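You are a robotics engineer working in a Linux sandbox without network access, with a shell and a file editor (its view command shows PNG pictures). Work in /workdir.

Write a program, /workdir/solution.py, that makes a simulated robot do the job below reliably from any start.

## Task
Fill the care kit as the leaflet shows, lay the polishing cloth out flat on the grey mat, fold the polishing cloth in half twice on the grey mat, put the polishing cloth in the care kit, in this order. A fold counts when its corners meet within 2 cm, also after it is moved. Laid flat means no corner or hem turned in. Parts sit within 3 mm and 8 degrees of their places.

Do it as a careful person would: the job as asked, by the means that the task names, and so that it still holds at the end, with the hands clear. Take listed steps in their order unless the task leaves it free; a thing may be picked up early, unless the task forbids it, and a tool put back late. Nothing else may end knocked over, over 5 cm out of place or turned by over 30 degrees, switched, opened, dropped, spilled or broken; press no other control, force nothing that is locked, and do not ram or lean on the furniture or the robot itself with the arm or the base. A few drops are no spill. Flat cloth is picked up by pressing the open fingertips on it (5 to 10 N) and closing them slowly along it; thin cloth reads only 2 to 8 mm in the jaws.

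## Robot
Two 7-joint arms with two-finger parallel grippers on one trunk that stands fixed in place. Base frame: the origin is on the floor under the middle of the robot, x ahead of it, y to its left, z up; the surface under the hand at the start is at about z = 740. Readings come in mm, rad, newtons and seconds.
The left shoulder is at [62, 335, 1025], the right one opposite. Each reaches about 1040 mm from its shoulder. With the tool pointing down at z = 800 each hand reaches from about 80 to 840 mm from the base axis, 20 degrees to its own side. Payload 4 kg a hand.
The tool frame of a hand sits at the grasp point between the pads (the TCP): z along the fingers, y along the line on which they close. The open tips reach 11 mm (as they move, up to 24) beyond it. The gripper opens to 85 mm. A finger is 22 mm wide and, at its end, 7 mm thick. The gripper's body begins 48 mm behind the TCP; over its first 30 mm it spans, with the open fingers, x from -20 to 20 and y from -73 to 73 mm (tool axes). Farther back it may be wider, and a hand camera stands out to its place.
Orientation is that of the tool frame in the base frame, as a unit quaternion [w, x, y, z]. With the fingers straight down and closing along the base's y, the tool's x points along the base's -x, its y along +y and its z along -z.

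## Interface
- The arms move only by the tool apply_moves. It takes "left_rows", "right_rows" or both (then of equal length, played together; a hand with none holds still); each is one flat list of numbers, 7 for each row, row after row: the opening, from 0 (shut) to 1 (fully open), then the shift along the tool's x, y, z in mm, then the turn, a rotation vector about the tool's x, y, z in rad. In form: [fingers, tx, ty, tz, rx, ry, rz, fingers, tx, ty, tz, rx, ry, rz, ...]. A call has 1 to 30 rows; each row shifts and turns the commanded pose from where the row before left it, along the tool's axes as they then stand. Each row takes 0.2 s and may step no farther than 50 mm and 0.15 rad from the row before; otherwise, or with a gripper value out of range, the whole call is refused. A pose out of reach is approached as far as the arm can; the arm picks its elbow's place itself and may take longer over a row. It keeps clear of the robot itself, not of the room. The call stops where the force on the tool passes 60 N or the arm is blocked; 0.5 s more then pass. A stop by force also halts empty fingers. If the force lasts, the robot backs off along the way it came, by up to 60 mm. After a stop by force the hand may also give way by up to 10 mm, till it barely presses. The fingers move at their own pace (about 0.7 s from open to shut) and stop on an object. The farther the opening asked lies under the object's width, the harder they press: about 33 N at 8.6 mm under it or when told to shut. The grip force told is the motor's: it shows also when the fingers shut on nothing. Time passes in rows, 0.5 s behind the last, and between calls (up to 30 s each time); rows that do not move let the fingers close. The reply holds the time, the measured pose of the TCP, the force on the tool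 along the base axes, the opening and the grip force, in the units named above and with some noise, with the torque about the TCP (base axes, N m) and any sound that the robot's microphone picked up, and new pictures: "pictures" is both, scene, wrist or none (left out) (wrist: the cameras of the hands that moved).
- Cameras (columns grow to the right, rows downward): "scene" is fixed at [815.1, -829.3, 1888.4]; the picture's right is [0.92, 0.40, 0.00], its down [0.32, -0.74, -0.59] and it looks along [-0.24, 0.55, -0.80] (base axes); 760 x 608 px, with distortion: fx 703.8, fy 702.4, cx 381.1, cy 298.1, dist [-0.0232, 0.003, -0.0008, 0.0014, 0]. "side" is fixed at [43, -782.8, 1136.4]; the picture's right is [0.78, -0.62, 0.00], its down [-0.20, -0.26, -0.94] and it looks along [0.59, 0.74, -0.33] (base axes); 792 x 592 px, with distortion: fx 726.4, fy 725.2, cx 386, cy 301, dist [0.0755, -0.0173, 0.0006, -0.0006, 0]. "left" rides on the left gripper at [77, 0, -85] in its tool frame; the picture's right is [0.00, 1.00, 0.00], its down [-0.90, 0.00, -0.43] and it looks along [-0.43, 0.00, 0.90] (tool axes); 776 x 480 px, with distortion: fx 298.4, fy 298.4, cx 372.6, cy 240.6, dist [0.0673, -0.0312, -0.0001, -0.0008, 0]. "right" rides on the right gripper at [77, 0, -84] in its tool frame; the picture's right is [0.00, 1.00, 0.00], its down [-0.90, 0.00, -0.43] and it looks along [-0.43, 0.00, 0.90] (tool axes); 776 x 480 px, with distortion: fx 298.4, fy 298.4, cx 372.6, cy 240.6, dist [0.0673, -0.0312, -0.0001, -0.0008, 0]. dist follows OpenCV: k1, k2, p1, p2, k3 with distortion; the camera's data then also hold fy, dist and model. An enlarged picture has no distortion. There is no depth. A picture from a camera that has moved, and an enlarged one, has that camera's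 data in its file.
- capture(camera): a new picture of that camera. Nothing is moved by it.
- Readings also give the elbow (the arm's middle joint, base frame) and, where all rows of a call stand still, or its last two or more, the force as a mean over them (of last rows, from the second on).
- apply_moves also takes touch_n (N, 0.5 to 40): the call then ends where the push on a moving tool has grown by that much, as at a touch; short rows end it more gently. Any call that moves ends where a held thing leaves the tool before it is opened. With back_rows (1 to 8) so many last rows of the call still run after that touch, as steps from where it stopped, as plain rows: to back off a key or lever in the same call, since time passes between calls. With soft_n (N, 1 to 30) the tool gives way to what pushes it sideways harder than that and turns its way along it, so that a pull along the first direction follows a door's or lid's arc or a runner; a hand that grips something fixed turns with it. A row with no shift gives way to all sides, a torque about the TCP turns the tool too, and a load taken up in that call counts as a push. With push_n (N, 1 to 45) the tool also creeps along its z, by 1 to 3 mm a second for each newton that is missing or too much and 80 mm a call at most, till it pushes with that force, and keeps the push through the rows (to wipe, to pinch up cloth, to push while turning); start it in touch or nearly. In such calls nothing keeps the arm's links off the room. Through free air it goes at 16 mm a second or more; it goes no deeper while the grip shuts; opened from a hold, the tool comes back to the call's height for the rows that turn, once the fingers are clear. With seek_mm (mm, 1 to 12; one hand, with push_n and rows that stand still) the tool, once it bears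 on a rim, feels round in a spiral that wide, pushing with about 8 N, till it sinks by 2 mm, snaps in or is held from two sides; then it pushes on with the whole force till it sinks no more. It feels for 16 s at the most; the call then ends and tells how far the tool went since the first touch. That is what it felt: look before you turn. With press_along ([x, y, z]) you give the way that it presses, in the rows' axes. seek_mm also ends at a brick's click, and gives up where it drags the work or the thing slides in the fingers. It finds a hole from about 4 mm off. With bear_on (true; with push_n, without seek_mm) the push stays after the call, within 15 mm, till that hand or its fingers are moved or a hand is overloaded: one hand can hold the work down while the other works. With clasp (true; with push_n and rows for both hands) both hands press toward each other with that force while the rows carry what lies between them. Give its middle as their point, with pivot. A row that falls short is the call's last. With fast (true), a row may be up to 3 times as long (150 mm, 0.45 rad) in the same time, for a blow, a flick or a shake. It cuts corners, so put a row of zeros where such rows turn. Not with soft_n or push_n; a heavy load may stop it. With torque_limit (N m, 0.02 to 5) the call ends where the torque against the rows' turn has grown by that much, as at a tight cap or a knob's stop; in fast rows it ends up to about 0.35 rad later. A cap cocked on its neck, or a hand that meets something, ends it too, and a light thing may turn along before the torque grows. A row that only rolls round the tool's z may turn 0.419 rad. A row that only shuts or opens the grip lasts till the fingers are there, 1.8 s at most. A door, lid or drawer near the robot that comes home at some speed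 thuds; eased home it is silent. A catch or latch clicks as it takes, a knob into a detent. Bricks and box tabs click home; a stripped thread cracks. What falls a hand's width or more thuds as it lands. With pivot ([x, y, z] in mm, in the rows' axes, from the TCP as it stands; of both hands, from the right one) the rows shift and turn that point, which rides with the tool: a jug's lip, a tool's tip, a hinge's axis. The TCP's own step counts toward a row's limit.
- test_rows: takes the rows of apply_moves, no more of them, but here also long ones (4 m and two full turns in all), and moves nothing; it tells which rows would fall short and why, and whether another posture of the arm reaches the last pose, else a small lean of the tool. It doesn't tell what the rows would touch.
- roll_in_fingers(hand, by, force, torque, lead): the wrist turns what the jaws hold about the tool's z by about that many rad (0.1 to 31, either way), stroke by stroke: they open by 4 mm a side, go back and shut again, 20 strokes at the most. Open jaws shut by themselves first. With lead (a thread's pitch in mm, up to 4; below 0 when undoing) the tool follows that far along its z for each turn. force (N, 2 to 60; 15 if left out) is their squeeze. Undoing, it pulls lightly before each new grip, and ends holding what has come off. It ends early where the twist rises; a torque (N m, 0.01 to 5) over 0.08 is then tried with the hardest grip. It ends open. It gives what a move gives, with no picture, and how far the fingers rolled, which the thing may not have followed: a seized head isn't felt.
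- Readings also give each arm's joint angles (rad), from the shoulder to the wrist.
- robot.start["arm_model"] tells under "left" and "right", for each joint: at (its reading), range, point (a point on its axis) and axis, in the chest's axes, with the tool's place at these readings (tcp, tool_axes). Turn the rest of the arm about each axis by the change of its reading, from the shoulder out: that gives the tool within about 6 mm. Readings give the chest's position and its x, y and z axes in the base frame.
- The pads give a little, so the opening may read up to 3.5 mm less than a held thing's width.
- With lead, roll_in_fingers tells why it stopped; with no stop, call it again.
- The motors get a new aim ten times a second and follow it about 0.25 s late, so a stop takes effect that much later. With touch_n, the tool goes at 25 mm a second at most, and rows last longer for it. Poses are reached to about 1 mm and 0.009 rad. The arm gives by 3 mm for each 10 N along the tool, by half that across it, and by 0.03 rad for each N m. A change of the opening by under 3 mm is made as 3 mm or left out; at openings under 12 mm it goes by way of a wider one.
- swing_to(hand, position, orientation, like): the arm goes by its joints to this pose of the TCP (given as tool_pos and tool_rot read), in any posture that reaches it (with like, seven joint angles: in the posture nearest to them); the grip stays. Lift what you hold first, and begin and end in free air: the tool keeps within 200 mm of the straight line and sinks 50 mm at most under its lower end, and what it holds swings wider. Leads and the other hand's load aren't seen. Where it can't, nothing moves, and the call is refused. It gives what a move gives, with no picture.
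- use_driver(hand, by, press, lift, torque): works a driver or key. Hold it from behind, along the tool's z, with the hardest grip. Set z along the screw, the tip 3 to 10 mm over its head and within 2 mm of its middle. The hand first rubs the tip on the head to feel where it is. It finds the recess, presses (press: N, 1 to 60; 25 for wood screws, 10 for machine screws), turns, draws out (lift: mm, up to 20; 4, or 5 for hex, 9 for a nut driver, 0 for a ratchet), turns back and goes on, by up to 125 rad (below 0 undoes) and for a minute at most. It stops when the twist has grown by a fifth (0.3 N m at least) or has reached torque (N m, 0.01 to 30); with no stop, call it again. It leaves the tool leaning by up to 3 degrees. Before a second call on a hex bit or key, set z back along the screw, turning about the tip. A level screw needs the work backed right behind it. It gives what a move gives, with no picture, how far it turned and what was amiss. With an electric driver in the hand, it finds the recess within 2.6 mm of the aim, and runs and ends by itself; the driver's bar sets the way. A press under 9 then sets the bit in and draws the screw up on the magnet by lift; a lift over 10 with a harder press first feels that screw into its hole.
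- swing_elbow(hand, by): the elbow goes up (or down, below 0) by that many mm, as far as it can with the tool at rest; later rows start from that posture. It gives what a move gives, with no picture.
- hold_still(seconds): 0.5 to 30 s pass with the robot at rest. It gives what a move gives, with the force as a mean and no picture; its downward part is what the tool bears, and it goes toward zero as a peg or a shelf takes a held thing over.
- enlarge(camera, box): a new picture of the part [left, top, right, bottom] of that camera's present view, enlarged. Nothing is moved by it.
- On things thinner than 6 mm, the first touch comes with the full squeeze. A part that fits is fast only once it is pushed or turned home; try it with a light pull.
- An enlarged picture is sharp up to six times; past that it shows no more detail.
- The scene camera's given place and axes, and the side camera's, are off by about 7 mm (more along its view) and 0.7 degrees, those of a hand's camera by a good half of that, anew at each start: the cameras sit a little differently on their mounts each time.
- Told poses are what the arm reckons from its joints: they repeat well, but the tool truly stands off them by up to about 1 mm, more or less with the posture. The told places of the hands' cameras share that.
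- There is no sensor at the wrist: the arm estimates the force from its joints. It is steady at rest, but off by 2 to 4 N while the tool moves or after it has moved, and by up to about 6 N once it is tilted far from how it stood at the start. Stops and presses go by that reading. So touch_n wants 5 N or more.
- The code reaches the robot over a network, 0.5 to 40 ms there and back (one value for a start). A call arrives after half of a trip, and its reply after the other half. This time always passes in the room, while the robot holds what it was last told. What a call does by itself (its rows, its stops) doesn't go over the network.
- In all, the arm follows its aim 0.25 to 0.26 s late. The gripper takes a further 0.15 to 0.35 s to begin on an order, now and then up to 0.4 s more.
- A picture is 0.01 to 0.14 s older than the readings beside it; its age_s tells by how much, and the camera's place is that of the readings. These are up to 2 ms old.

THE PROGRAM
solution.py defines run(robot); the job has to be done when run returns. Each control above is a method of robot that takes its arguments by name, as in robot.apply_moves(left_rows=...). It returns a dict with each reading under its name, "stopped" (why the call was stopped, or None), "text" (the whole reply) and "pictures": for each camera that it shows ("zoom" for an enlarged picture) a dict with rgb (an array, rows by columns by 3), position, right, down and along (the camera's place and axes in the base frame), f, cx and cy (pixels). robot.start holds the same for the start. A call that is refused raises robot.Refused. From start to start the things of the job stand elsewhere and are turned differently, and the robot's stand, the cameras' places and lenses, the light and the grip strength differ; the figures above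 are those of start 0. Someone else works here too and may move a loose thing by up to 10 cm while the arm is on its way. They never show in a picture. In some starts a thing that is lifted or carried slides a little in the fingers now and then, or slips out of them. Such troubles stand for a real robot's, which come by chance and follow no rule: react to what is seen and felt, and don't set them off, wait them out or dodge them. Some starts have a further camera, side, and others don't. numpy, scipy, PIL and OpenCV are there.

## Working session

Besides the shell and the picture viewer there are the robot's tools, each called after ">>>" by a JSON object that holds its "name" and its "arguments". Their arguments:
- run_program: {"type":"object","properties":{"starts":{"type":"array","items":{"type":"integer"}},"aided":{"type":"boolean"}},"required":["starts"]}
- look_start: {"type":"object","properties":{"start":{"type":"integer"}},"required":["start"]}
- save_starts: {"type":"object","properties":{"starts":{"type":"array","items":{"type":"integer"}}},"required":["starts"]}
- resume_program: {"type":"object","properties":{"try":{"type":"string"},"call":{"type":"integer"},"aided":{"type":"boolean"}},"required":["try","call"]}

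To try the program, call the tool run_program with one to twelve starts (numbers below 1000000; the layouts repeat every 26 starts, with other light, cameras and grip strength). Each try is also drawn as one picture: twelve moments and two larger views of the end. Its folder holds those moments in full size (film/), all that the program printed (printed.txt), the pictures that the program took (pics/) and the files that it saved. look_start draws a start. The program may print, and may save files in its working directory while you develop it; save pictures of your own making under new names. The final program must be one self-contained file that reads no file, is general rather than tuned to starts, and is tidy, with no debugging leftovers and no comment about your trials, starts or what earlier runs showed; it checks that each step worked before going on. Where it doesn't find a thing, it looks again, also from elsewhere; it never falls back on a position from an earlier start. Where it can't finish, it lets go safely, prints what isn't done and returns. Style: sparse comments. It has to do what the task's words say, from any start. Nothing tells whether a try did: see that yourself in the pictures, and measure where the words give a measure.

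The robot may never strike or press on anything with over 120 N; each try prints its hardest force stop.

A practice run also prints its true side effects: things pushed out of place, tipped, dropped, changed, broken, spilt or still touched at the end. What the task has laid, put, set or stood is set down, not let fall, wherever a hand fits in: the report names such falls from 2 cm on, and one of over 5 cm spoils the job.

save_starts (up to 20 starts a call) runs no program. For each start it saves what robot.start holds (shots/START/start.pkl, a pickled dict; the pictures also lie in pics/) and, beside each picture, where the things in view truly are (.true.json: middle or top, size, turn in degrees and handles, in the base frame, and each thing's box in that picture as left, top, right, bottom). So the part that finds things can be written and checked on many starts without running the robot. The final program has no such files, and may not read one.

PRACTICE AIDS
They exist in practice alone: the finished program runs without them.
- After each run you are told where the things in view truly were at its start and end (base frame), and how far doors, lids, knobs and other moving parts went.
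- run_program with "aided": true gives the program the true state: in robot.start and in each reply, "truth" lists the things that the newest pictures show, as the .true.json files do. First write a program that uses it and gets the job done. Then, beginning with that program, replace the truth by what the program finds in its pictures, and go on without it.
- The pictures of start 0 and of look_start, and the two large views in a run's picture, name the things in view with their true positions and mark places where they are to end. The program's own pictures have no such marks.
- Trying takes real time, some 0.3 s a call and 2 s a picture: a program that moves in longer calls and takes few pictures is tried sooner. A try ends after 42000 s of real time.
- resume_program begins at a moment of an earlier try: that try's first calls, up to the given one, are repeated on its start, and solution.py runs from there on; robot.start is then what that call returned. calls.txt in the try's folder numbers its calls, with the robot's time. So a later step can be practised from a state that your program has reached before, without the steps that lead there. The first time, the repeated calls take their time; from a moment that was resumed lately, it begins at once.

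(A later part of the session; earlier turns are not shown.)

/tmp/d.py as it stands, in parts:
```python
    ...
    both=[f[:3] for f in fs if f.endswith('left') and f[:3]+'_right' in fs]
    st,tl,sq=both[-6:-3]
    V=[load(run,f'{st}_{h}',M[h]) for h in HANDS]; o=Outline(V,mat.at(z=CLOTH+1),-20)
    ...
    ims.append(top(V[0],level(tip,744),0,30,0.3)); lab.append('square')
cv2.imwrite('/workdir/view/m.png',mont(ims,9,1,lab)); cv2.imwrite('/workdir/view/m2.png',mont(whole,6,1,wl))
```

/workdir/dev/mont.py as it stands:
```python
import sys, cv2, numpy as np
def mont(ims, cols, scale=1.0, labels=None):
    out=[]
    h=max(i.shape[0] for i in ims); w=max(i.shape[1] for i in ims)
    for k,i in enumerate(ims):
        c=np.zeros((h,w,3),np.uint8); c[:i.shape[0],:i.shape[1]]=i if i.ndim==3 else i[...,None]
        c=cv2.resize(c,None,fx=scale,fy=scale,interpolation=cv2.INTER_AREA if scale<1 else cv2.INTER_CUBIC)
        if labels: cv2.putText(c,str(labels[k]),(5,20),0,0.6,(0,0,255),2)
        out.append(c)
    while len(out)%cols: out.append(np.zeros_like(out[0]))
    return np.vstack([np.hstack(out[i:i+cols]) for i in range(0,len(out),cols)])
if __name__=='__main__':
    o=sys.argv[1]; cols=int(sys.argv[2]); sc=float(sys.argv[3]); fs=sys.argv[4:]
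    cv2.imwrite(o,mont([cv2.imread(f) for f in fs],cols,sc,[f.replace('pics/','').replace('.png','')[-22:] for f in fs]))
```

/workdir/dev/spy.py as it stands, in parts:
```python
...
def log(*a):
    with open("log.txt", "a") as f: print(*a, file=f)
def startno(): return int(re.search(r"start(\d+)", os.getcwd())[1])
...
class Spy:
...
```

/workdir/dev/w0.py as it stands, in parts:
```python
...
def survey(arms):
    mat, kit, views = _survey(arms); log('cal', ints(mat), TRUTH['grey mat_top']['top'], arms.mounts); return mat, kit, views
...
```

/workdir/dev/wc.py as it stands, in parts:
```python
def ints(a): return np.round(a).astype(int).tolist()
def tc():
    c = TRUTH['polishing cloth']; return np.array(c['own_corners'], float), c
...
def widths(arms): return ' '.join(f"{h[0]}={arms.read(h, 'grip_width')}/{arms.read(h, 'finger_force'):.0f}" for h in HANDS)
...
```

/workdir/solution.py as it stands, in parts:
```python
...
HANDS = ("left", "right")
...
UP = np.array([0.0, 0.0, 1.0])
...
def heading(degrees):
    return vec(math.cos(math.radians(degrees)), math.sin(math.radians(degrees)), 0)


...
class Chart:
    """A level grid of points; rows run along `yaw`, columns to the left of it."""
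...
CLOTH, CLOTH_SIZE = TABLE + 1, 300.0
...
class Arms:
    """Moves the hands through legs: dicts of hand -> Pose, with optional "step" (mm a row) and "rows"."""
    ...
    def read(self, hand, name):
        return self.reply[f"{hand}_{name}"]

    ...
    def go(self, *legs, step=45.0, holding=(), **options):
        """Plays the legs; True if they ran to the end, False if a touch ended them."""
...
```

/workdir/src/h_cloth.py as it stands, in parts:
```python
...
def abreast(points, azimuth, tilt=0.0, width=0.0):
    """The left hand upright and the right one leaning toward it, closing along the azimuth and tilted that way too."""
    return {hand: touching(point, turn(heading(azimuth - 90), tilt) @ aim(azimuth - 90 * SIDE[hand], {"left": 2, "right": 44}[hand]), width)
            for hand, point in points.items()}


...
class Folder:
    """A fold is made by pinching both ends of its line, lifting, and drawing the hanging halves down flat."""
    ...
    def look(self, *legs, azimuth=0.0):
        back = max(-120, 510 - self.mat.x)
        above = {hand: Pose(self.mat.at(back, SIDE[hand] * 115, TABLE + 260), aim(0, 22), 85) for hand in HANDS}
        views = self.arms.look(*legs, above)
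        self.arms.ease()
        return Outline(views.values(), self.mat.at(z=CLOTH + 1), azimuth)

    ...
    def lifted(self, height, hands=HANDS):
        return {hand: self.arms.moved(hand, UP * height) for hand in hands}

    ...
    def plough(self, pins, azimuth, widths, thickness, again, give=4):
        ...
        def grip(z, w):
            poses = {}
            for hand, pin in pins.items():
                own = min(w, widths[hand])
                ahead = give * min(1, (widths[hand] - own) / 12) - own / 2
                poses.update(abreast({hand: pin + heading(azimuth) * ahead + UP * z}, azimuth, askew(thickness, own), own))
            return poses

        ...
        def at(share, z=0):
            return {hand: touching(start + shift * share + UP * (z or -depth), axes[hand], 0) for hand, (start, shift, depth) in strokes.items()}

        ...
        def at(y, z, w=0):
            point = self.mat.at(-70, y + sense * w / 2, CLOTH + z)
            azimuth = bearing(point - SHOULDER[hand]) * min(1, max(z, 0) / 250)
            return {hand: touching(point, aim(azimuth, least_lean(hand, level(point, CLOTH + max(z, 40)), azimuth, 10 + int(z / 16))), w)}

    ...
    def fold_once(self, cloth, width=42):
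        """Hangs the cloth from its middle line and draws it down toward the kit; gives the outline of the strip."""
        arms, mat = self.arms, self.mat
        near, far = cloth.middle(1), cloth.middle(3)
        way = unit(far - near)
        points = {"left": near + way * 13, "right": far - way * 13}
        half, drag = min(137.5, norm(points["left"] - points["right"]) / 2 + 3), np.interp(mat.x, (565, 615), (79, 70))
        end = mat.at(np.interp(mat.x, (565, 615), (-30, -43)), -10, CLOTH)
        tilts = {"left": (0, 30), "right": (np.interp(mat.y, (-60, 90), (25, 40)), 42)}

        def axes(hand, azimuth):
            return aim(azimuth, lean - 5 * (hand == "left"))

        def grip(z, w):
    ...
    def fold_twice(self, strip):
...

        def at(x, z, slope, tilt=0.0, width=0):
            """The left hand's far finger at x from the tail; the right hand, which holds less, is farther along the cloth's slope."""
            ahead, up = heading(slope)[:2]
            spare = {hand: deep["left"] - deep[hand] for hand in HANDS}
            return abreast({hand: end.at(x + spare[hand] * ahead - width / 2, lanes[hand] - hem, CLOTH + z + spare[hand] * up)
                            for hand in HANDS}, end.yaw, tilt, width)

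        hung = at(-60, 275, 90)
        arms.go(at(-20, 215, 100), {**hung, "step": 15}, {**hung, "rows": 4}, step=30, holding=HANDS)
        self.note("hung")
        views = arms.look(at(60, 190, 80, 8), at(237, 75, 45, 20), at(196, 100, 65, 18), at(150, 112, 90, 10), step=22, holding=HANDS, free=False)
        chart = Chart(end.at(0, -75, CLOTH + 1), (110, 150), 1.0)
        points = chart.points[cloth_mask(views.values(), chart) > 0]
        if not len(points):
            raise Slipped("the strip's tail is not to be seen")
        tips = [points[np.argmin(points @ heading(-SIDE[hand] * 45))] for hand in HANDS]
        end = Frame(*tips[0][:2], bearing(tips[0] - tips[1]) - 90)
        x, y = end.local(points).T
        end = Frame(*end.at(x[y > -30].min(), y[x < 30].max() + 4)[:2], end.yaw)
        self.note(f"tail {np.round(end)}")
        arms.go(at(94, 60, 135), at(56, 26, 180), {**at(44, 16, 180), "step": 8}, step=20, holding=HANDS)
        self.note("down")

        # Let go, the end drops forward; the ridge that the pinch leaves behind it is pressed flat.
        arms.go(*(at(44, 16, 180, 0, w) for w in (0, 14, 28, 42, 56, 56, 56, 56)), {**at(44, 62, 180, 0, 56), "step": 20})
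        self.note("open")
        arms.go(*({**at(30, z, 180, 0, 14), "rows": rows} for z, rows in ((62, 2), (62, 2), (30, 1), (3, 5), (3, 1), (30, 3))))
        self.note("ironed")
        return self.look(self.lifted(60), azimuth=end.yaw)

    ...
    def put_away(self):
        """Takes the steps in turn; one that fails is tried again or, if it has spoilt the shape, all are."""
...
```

View /workdir/view/m.png

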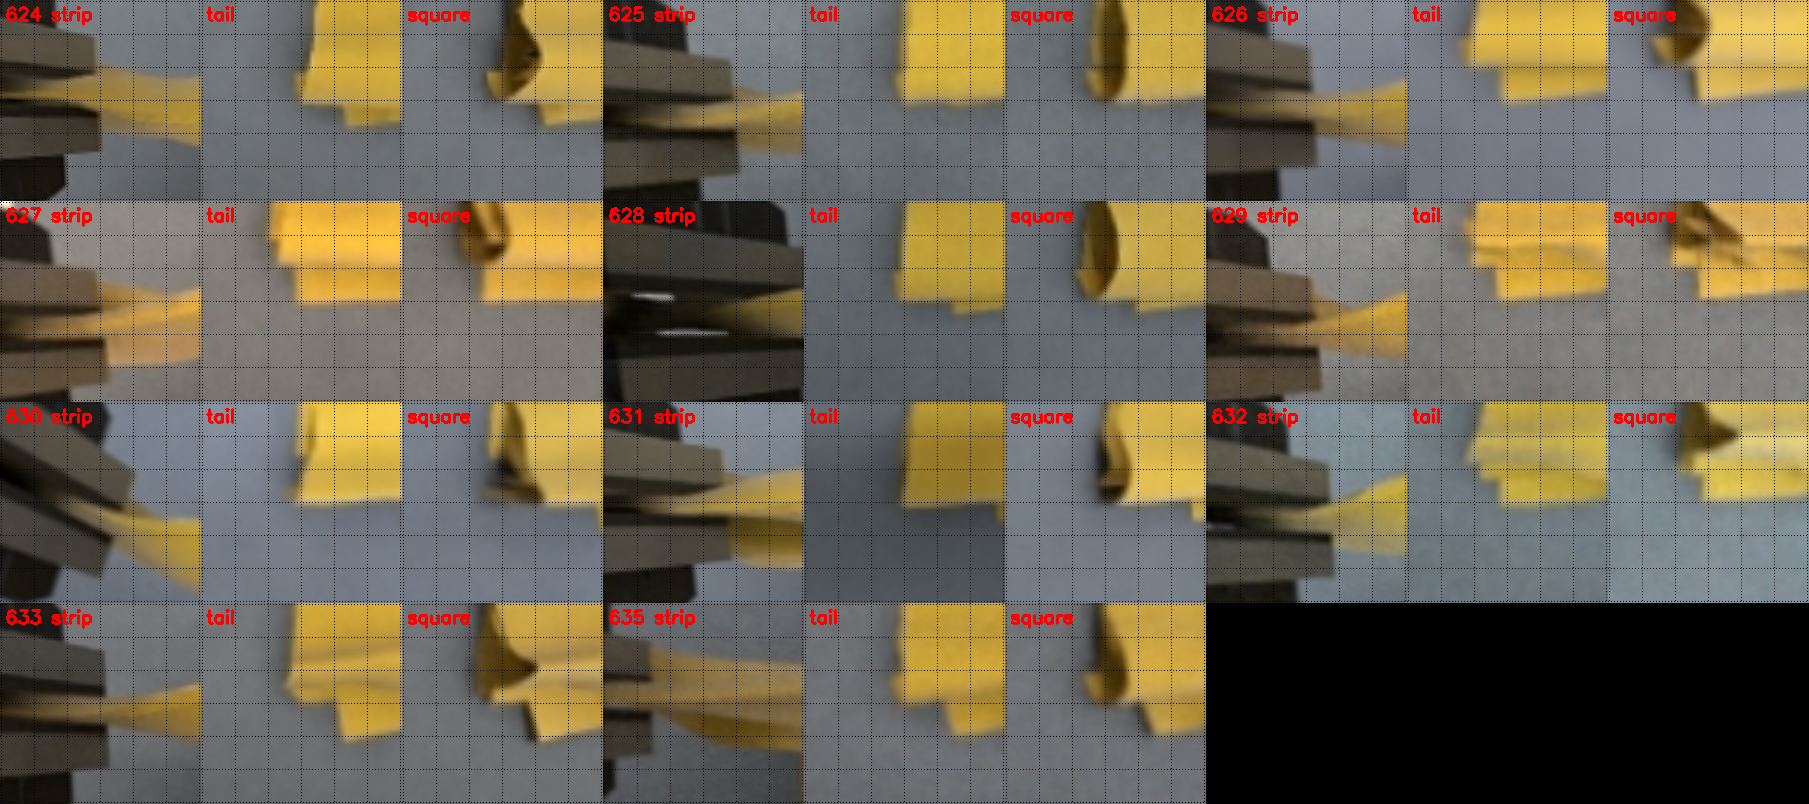

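View /workdir/view/m2.png

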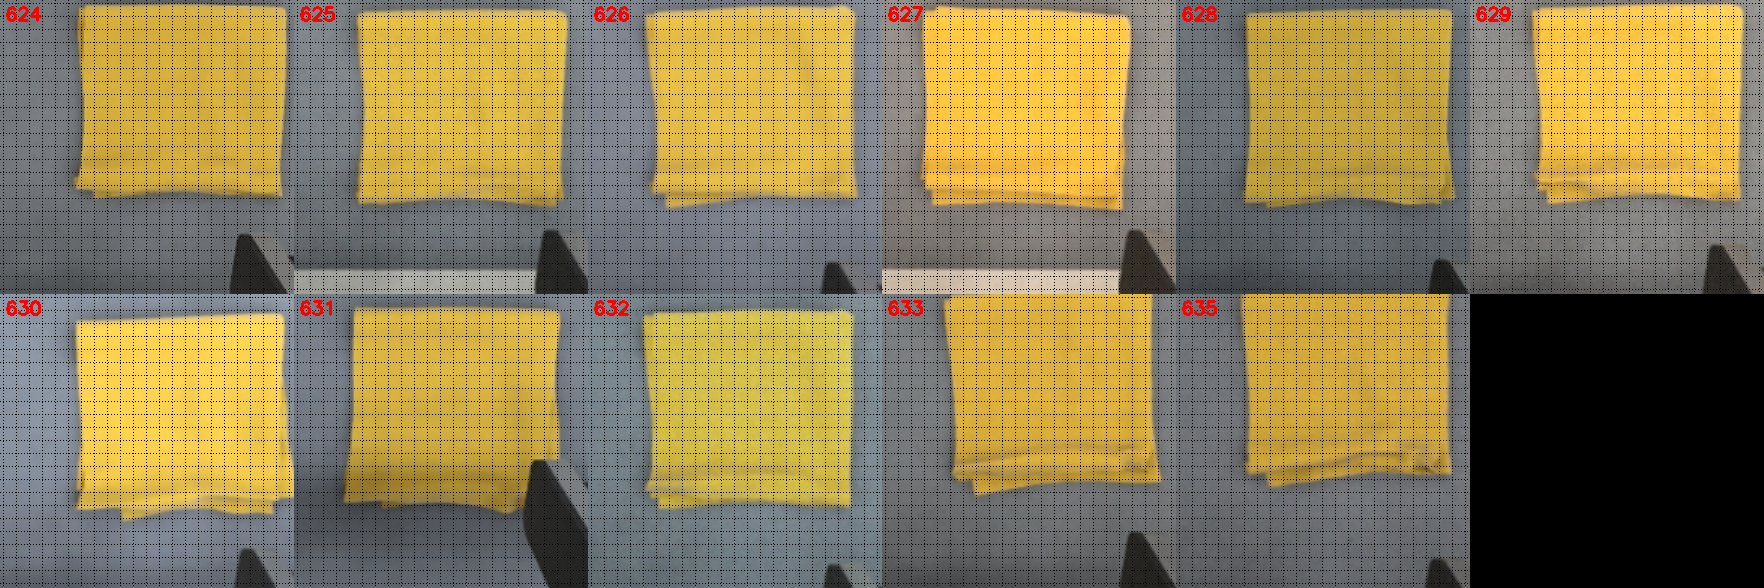

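```bash
cd /workdir && sed -i 's/st,tl,sq=both\[-6:-3\]/st,tl,sq=both[-7:-4]/; s/whole.append(top(V\[0\],end.at(50,-70,742),0,110,0.75)); wl.append(f.{s}.)/whole+=[top(v,end.at(50,-70,742),0,110,0.75) for v in V]; wl+=[f"{s} L",f"{s} R"]/; s/mont(whole,6,1,wl)/mont(whole,6,1,wl)/' /tmp/d.py && OMP_NUM_THREADS=1 python /tmp/d.py; f(){ s=$1; shift; for n in "$@"; do echo runs/090_start$s/pics/$n.png; done; }; python dev/mont.py view/m3.png 3 0.75 $(f 634 117_right 124_right 128_left 131_left 131_right 136_right) $(f 630 $(ls runs/090_start630/pics | grep png | sed 's/.png//' | tail -17 | head -3))
```

```text
624 120 127 132 [298. 149. 300. 144.] [ 21. -22.]
625 131 139 144 [298. 148. 303. 144.] [ 19. -10.]
626 130 137 142 [295. 147. 301. 146.] [  6. -20.]
627 147 155 160 [300. 143. 302. 146.] [8. 0.]
628 127 134 139 [296. 148. 300. 146.] [ 17. -13.]
629 120 127 132 [299. 148. 303. 146.] [  9. -22.]
630 124 131 136 [301. 149. 301. 143.] [ 15. -21.]
631 107 115 120 [300. 145. 301. 147.] [21. -5.]
632 142 149 154 [298. 150. 302. 145.] [  2. -17.]
633 132 139 144 [299. 149. 301. 143.] [  9. -29.]
635 129 137 142 [300. 149. 301. 144.] [ 16. -30.]
```

View /workdir/view/m.png

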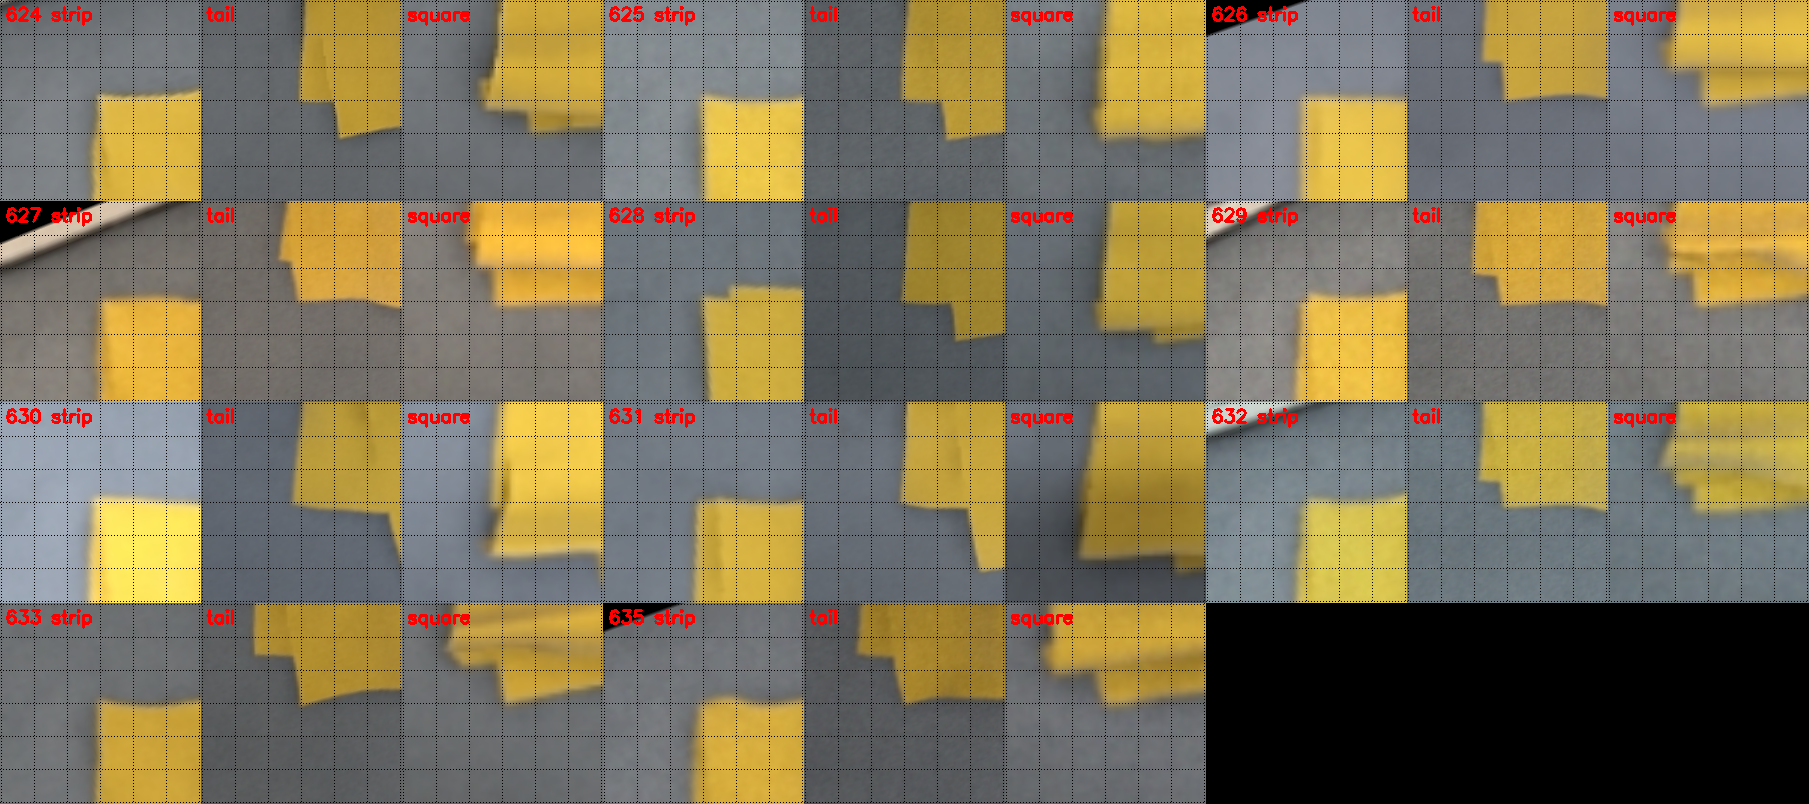

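View /workdir/view/m2.png

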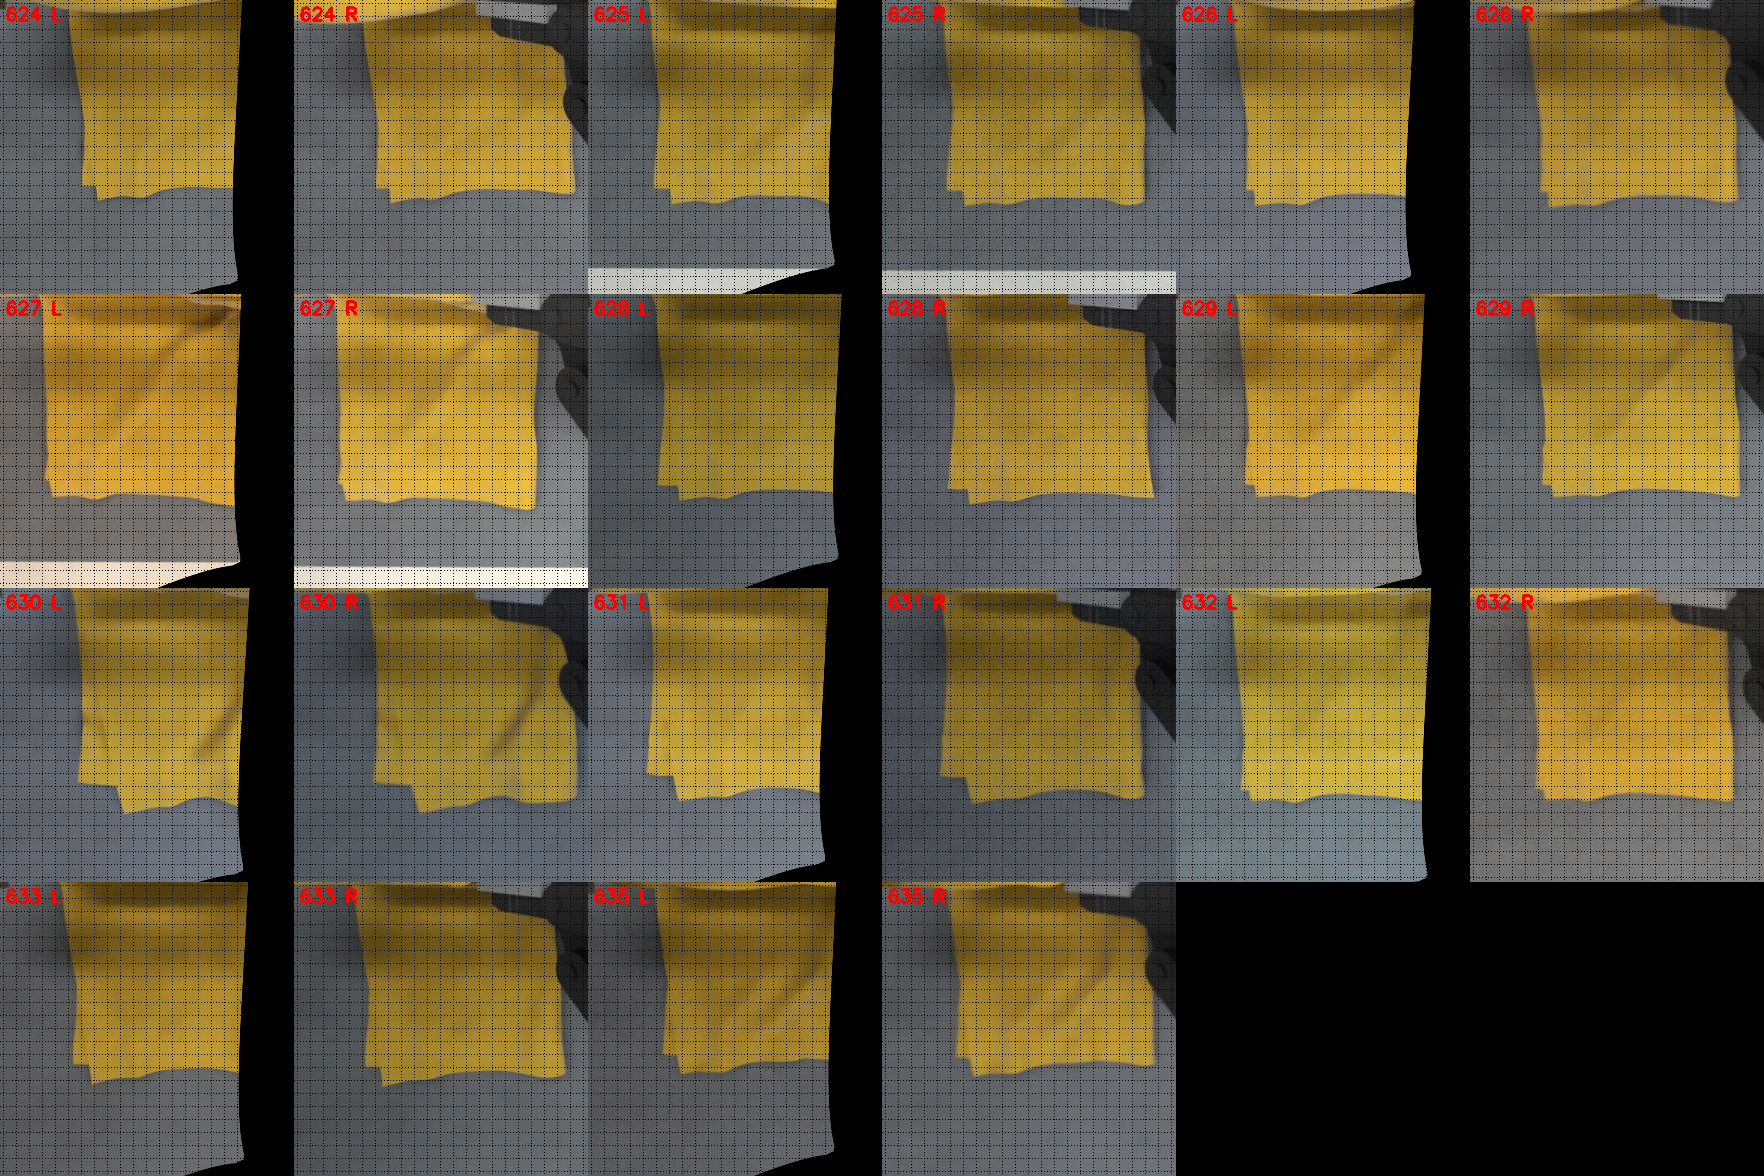

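View /workdir/view/m3.png

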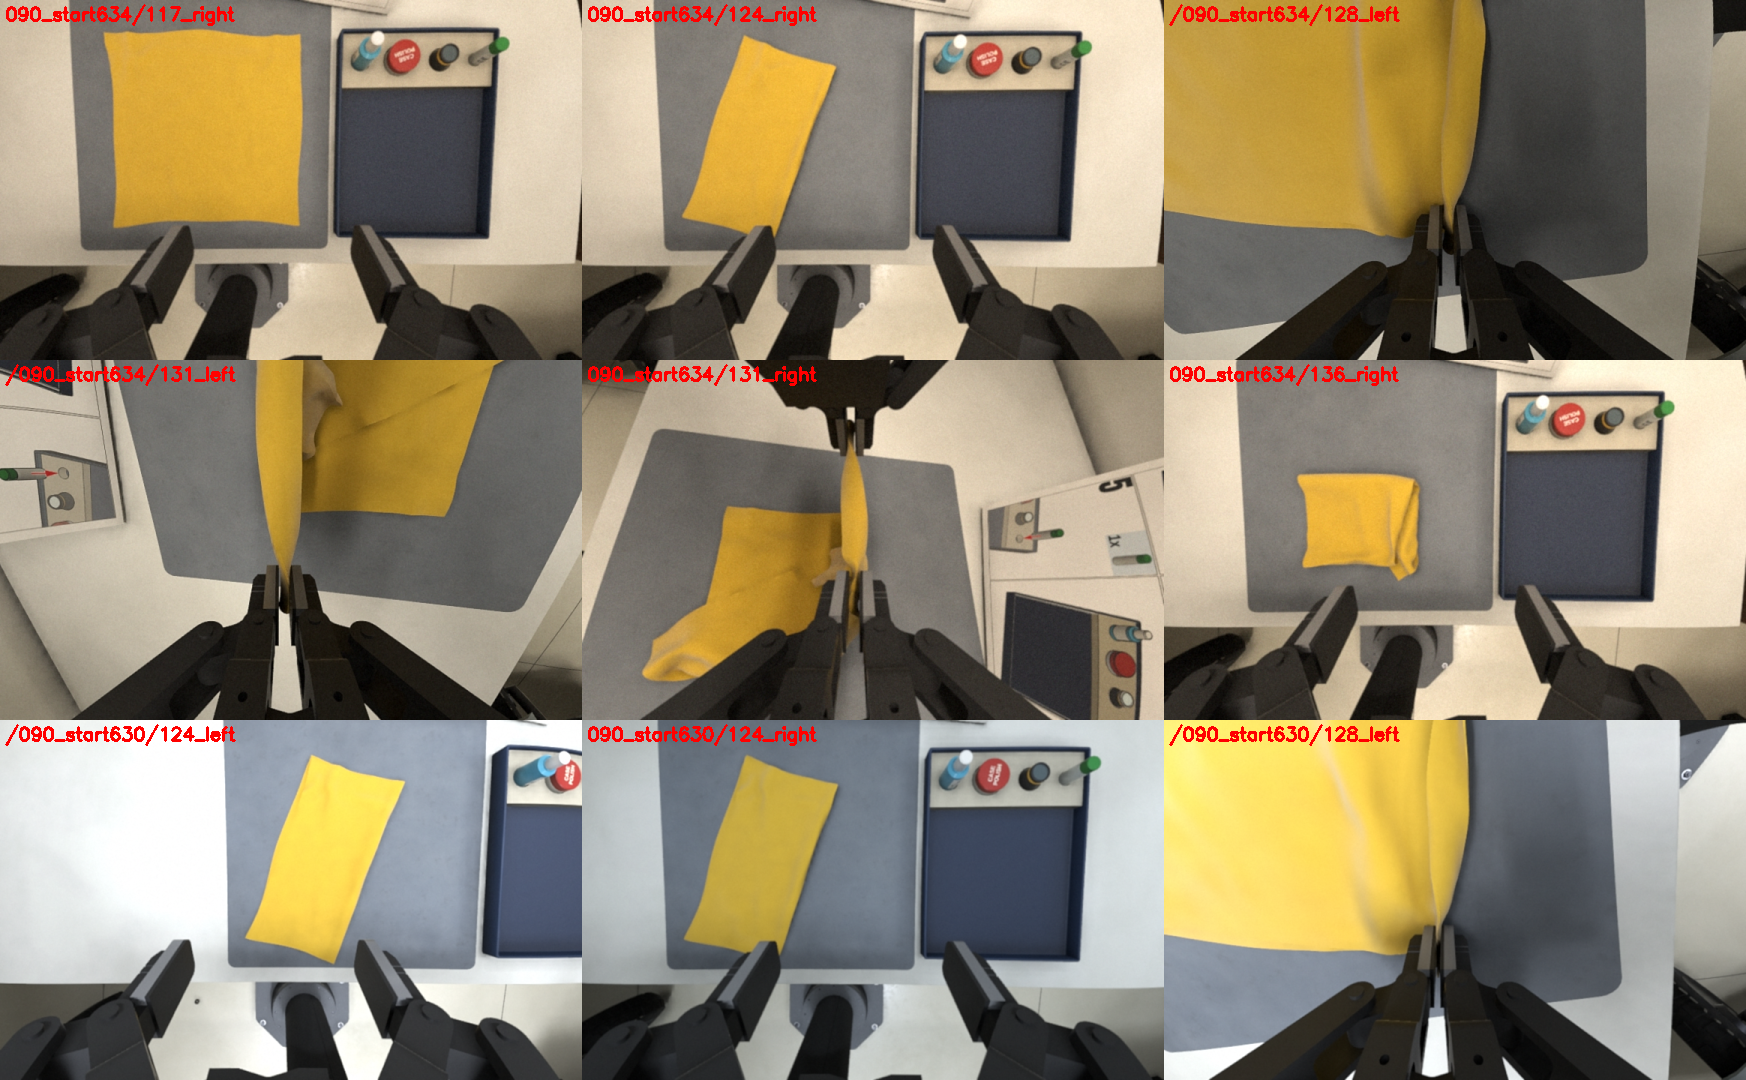

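```bash
cd /workdir && cp -r src src_v90 && python - <<'E'
def sub(p,*pairs):
    s=open(p).read()
    for a,b in pairs:
        assert s.count(a)==1,(p,a,s.count(a)); s=s.replace(a,b)
    open(p,'w').write(s)
s=open('src/h_cloth.py').read()
old=s[s.index('        def at(x, z, slope, tilt=0.0, width=0):'):s.index('        chart = Chart(end.at(0, -75, CLOTH + 1)')]
new='''        def at(x, z, slope, tilt=0.0, width=0, y=0):
            """The left hand's far finger at x from the tail; the right hand, which holds less, is farther along the cloth's slope."""
            ahead, up = heading(slope)[:2]
            spare = {hand: deep["left"] - deep[hand] for hand in HANDS}
            return abreast({hand: end.at(x + spare[hand] * ahead - width / 2, y + lanes[hand] - hem, CLOTH + z + spare[hand] * up)
                            for hand in HANDS}, end.yaw, tilt, width)

        first = at(-20, 215, 100)
        for name in V['lays']:
            hung, *way = [at(x, z, slope, tilt, 0, y) for x, y, z, slope, tilt in LAYS[name]]
            arms.go(first, {**hung, "step": 15}, {**hung, "rows": 4}, step=30, holding=HANDS)
            self.note("hung" + name)
            views = arms.look(*way, step=22, holding=HANDS, free=False)
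            self.note("tail" + name)
            first = at(20, 235, 90)
'''
sub('src/h_cloth.py',(old,new),
 ('ahead = give * min(1','ahead = V["give"] * min(1'),
 ('"right": far - way * 13}','"right": far - way * 13 - np.cross(UP, way) * V["bias"]}'),
 ('at(94, 60, 135), at(56, 26, 180), {**at(44, 16, 180), "step": 8}','at(90, 60, 135), at(52, 26, 180), {**at(40, 16, 180), "step": 8}'),
 ('at(44, 16, 180, 0, w)','at(40, 16, 180, 0, w)'),('at(44, 62, 180, 0, 56)','at(40, 62, 180, 0, 56)'),('at(30, z, 180, 0, 14)','at(26, z, 180, 0, 14)'),
 ('''        self.note("ironed")
        return self.look(self.lifted(60), azimuth=end.yaw)''','''        self.note("ironed")
        raise Enough()'''))
E
cat > dev/w8.py <<'E'
class Enough(Exception): pass
LAYS = {'A': [(-60, 0, 275, 90, 0), (60, 0, 190, 80, 8), (237, 0, 75, 45, 20), (196, 0, 100, 65, 18), (150, 0, 112, 90, 10)],
        'B': [(-60, 80, 275, 90, 0), (-50, 52, 240, 90, 0), (-20, 20, 215, 90, 4), (60, 0, 180, 80, 8), (237, 0, 75, 45, 20), (196, 0, 100, 65, 18), (150, 0, 112, 90, 10)],
        'C': [(-30, 55, 275, 90, 0), (-8, 30, 238, 90, 2), (25, 8, 210, 90, 5), (80, 0, 170, 85, 8), (150, 0, 112, 90, 10)]}
V = {}
def note(self, tag):
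    if tag[:4] in ('hung', 'tail', 'bare', 'down', 'open', 'iron'):
        C = tc()[0]; log('   ', tag, widths(self.arms), 'B', ints(C[2]), 'S', ints(C[3] - C[2]), 'U', ints(C[0] - C[2]), ints(C[1] - C[2]), 'U0-U1', ints(C[0] - C[1]))
Folder.note = note
def run(robot):
    n = startno(); V.update(lays=['ABC', 'BCA', 'CAB'][n % 3], give=(4, -1)[n % 2], bias=(0, 5)[n // 6 % 2]); log(V)
    robot = Spy(robot); arms = Arms(robot); mat, kit, views = survey(arms); f = Folder(arms, mat, kit)
    check = Arms.check_time
    Arms.check_time = lambda self, d: check(self, 92 if f.stage < 2 else 115) if f.stage or self.reply['t'] < 45 else check(self, 0)
    try: f.put_away()
    except (Trouble, Enough) as e: log('END', repr(e), arms.reply['t'])
    raise Enough("experiment only, not the whole job")
E
cat src/[a-i]_*.py dev/spy.py dev/wc.py dev/w0.py dev/w8.py > solution.py; python dev/undef.py solution.py; python -c "import ast;ast.parse(open('solution.py').read())"; grep -h "fold_once\|fold_twice" runs/081_*/log.txt | tr '\n' ' '; grep -h "flatten" runs/081_*/log.txt | tr '\n' ' '
```

```text
NO ATTRIBUTE CORNER_PINCH 1238
NO ATTRIBUTE CORNER_PINCH 1307
NO ATTRIBUTE CORNER_PINCH 1314
NO ATTRIBUTE CELL 381
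NO ATTRIBUTE CELL 384
NO ATTRIBUTE HALF 385
NO ATTRIBUTE CORNER_TAIL 1241
NO ATTRIBUTE CORNER_PINCH 1314
NO ATTRIBUTE HALF 396
NO ATTRIBUTE CORNER_TAIL 1198
NO ATTRIBUTE CORNER_PINCH 1198
NO ATTRIBUTE HALF 386
[21] t=71.0 fold_once [30] t=113.5 fold_twice [19] t=69.8 fold_once [26] t=90.8 fold_twice [21] t=72.7 fold_once [27] t=96.3 fold_twice [22] t=75.8 fold_once [28] t=100.3 fold_twice [20] t=66.3 fold_once [26] t=101.5 fold_twice [20] t=75.2 fold_once [26] t=97.4 fold_twice [26] t=93.5 fold_once [6] t=32.6 flatten [6] t=27.5 flatten [6] t=32.5 flatten [6] t=32.8 flatten [6] t=32.4 flatten [6] t=27.9 flatten [6] t=31.3 flatten [6] t=30.5 flatten 
```

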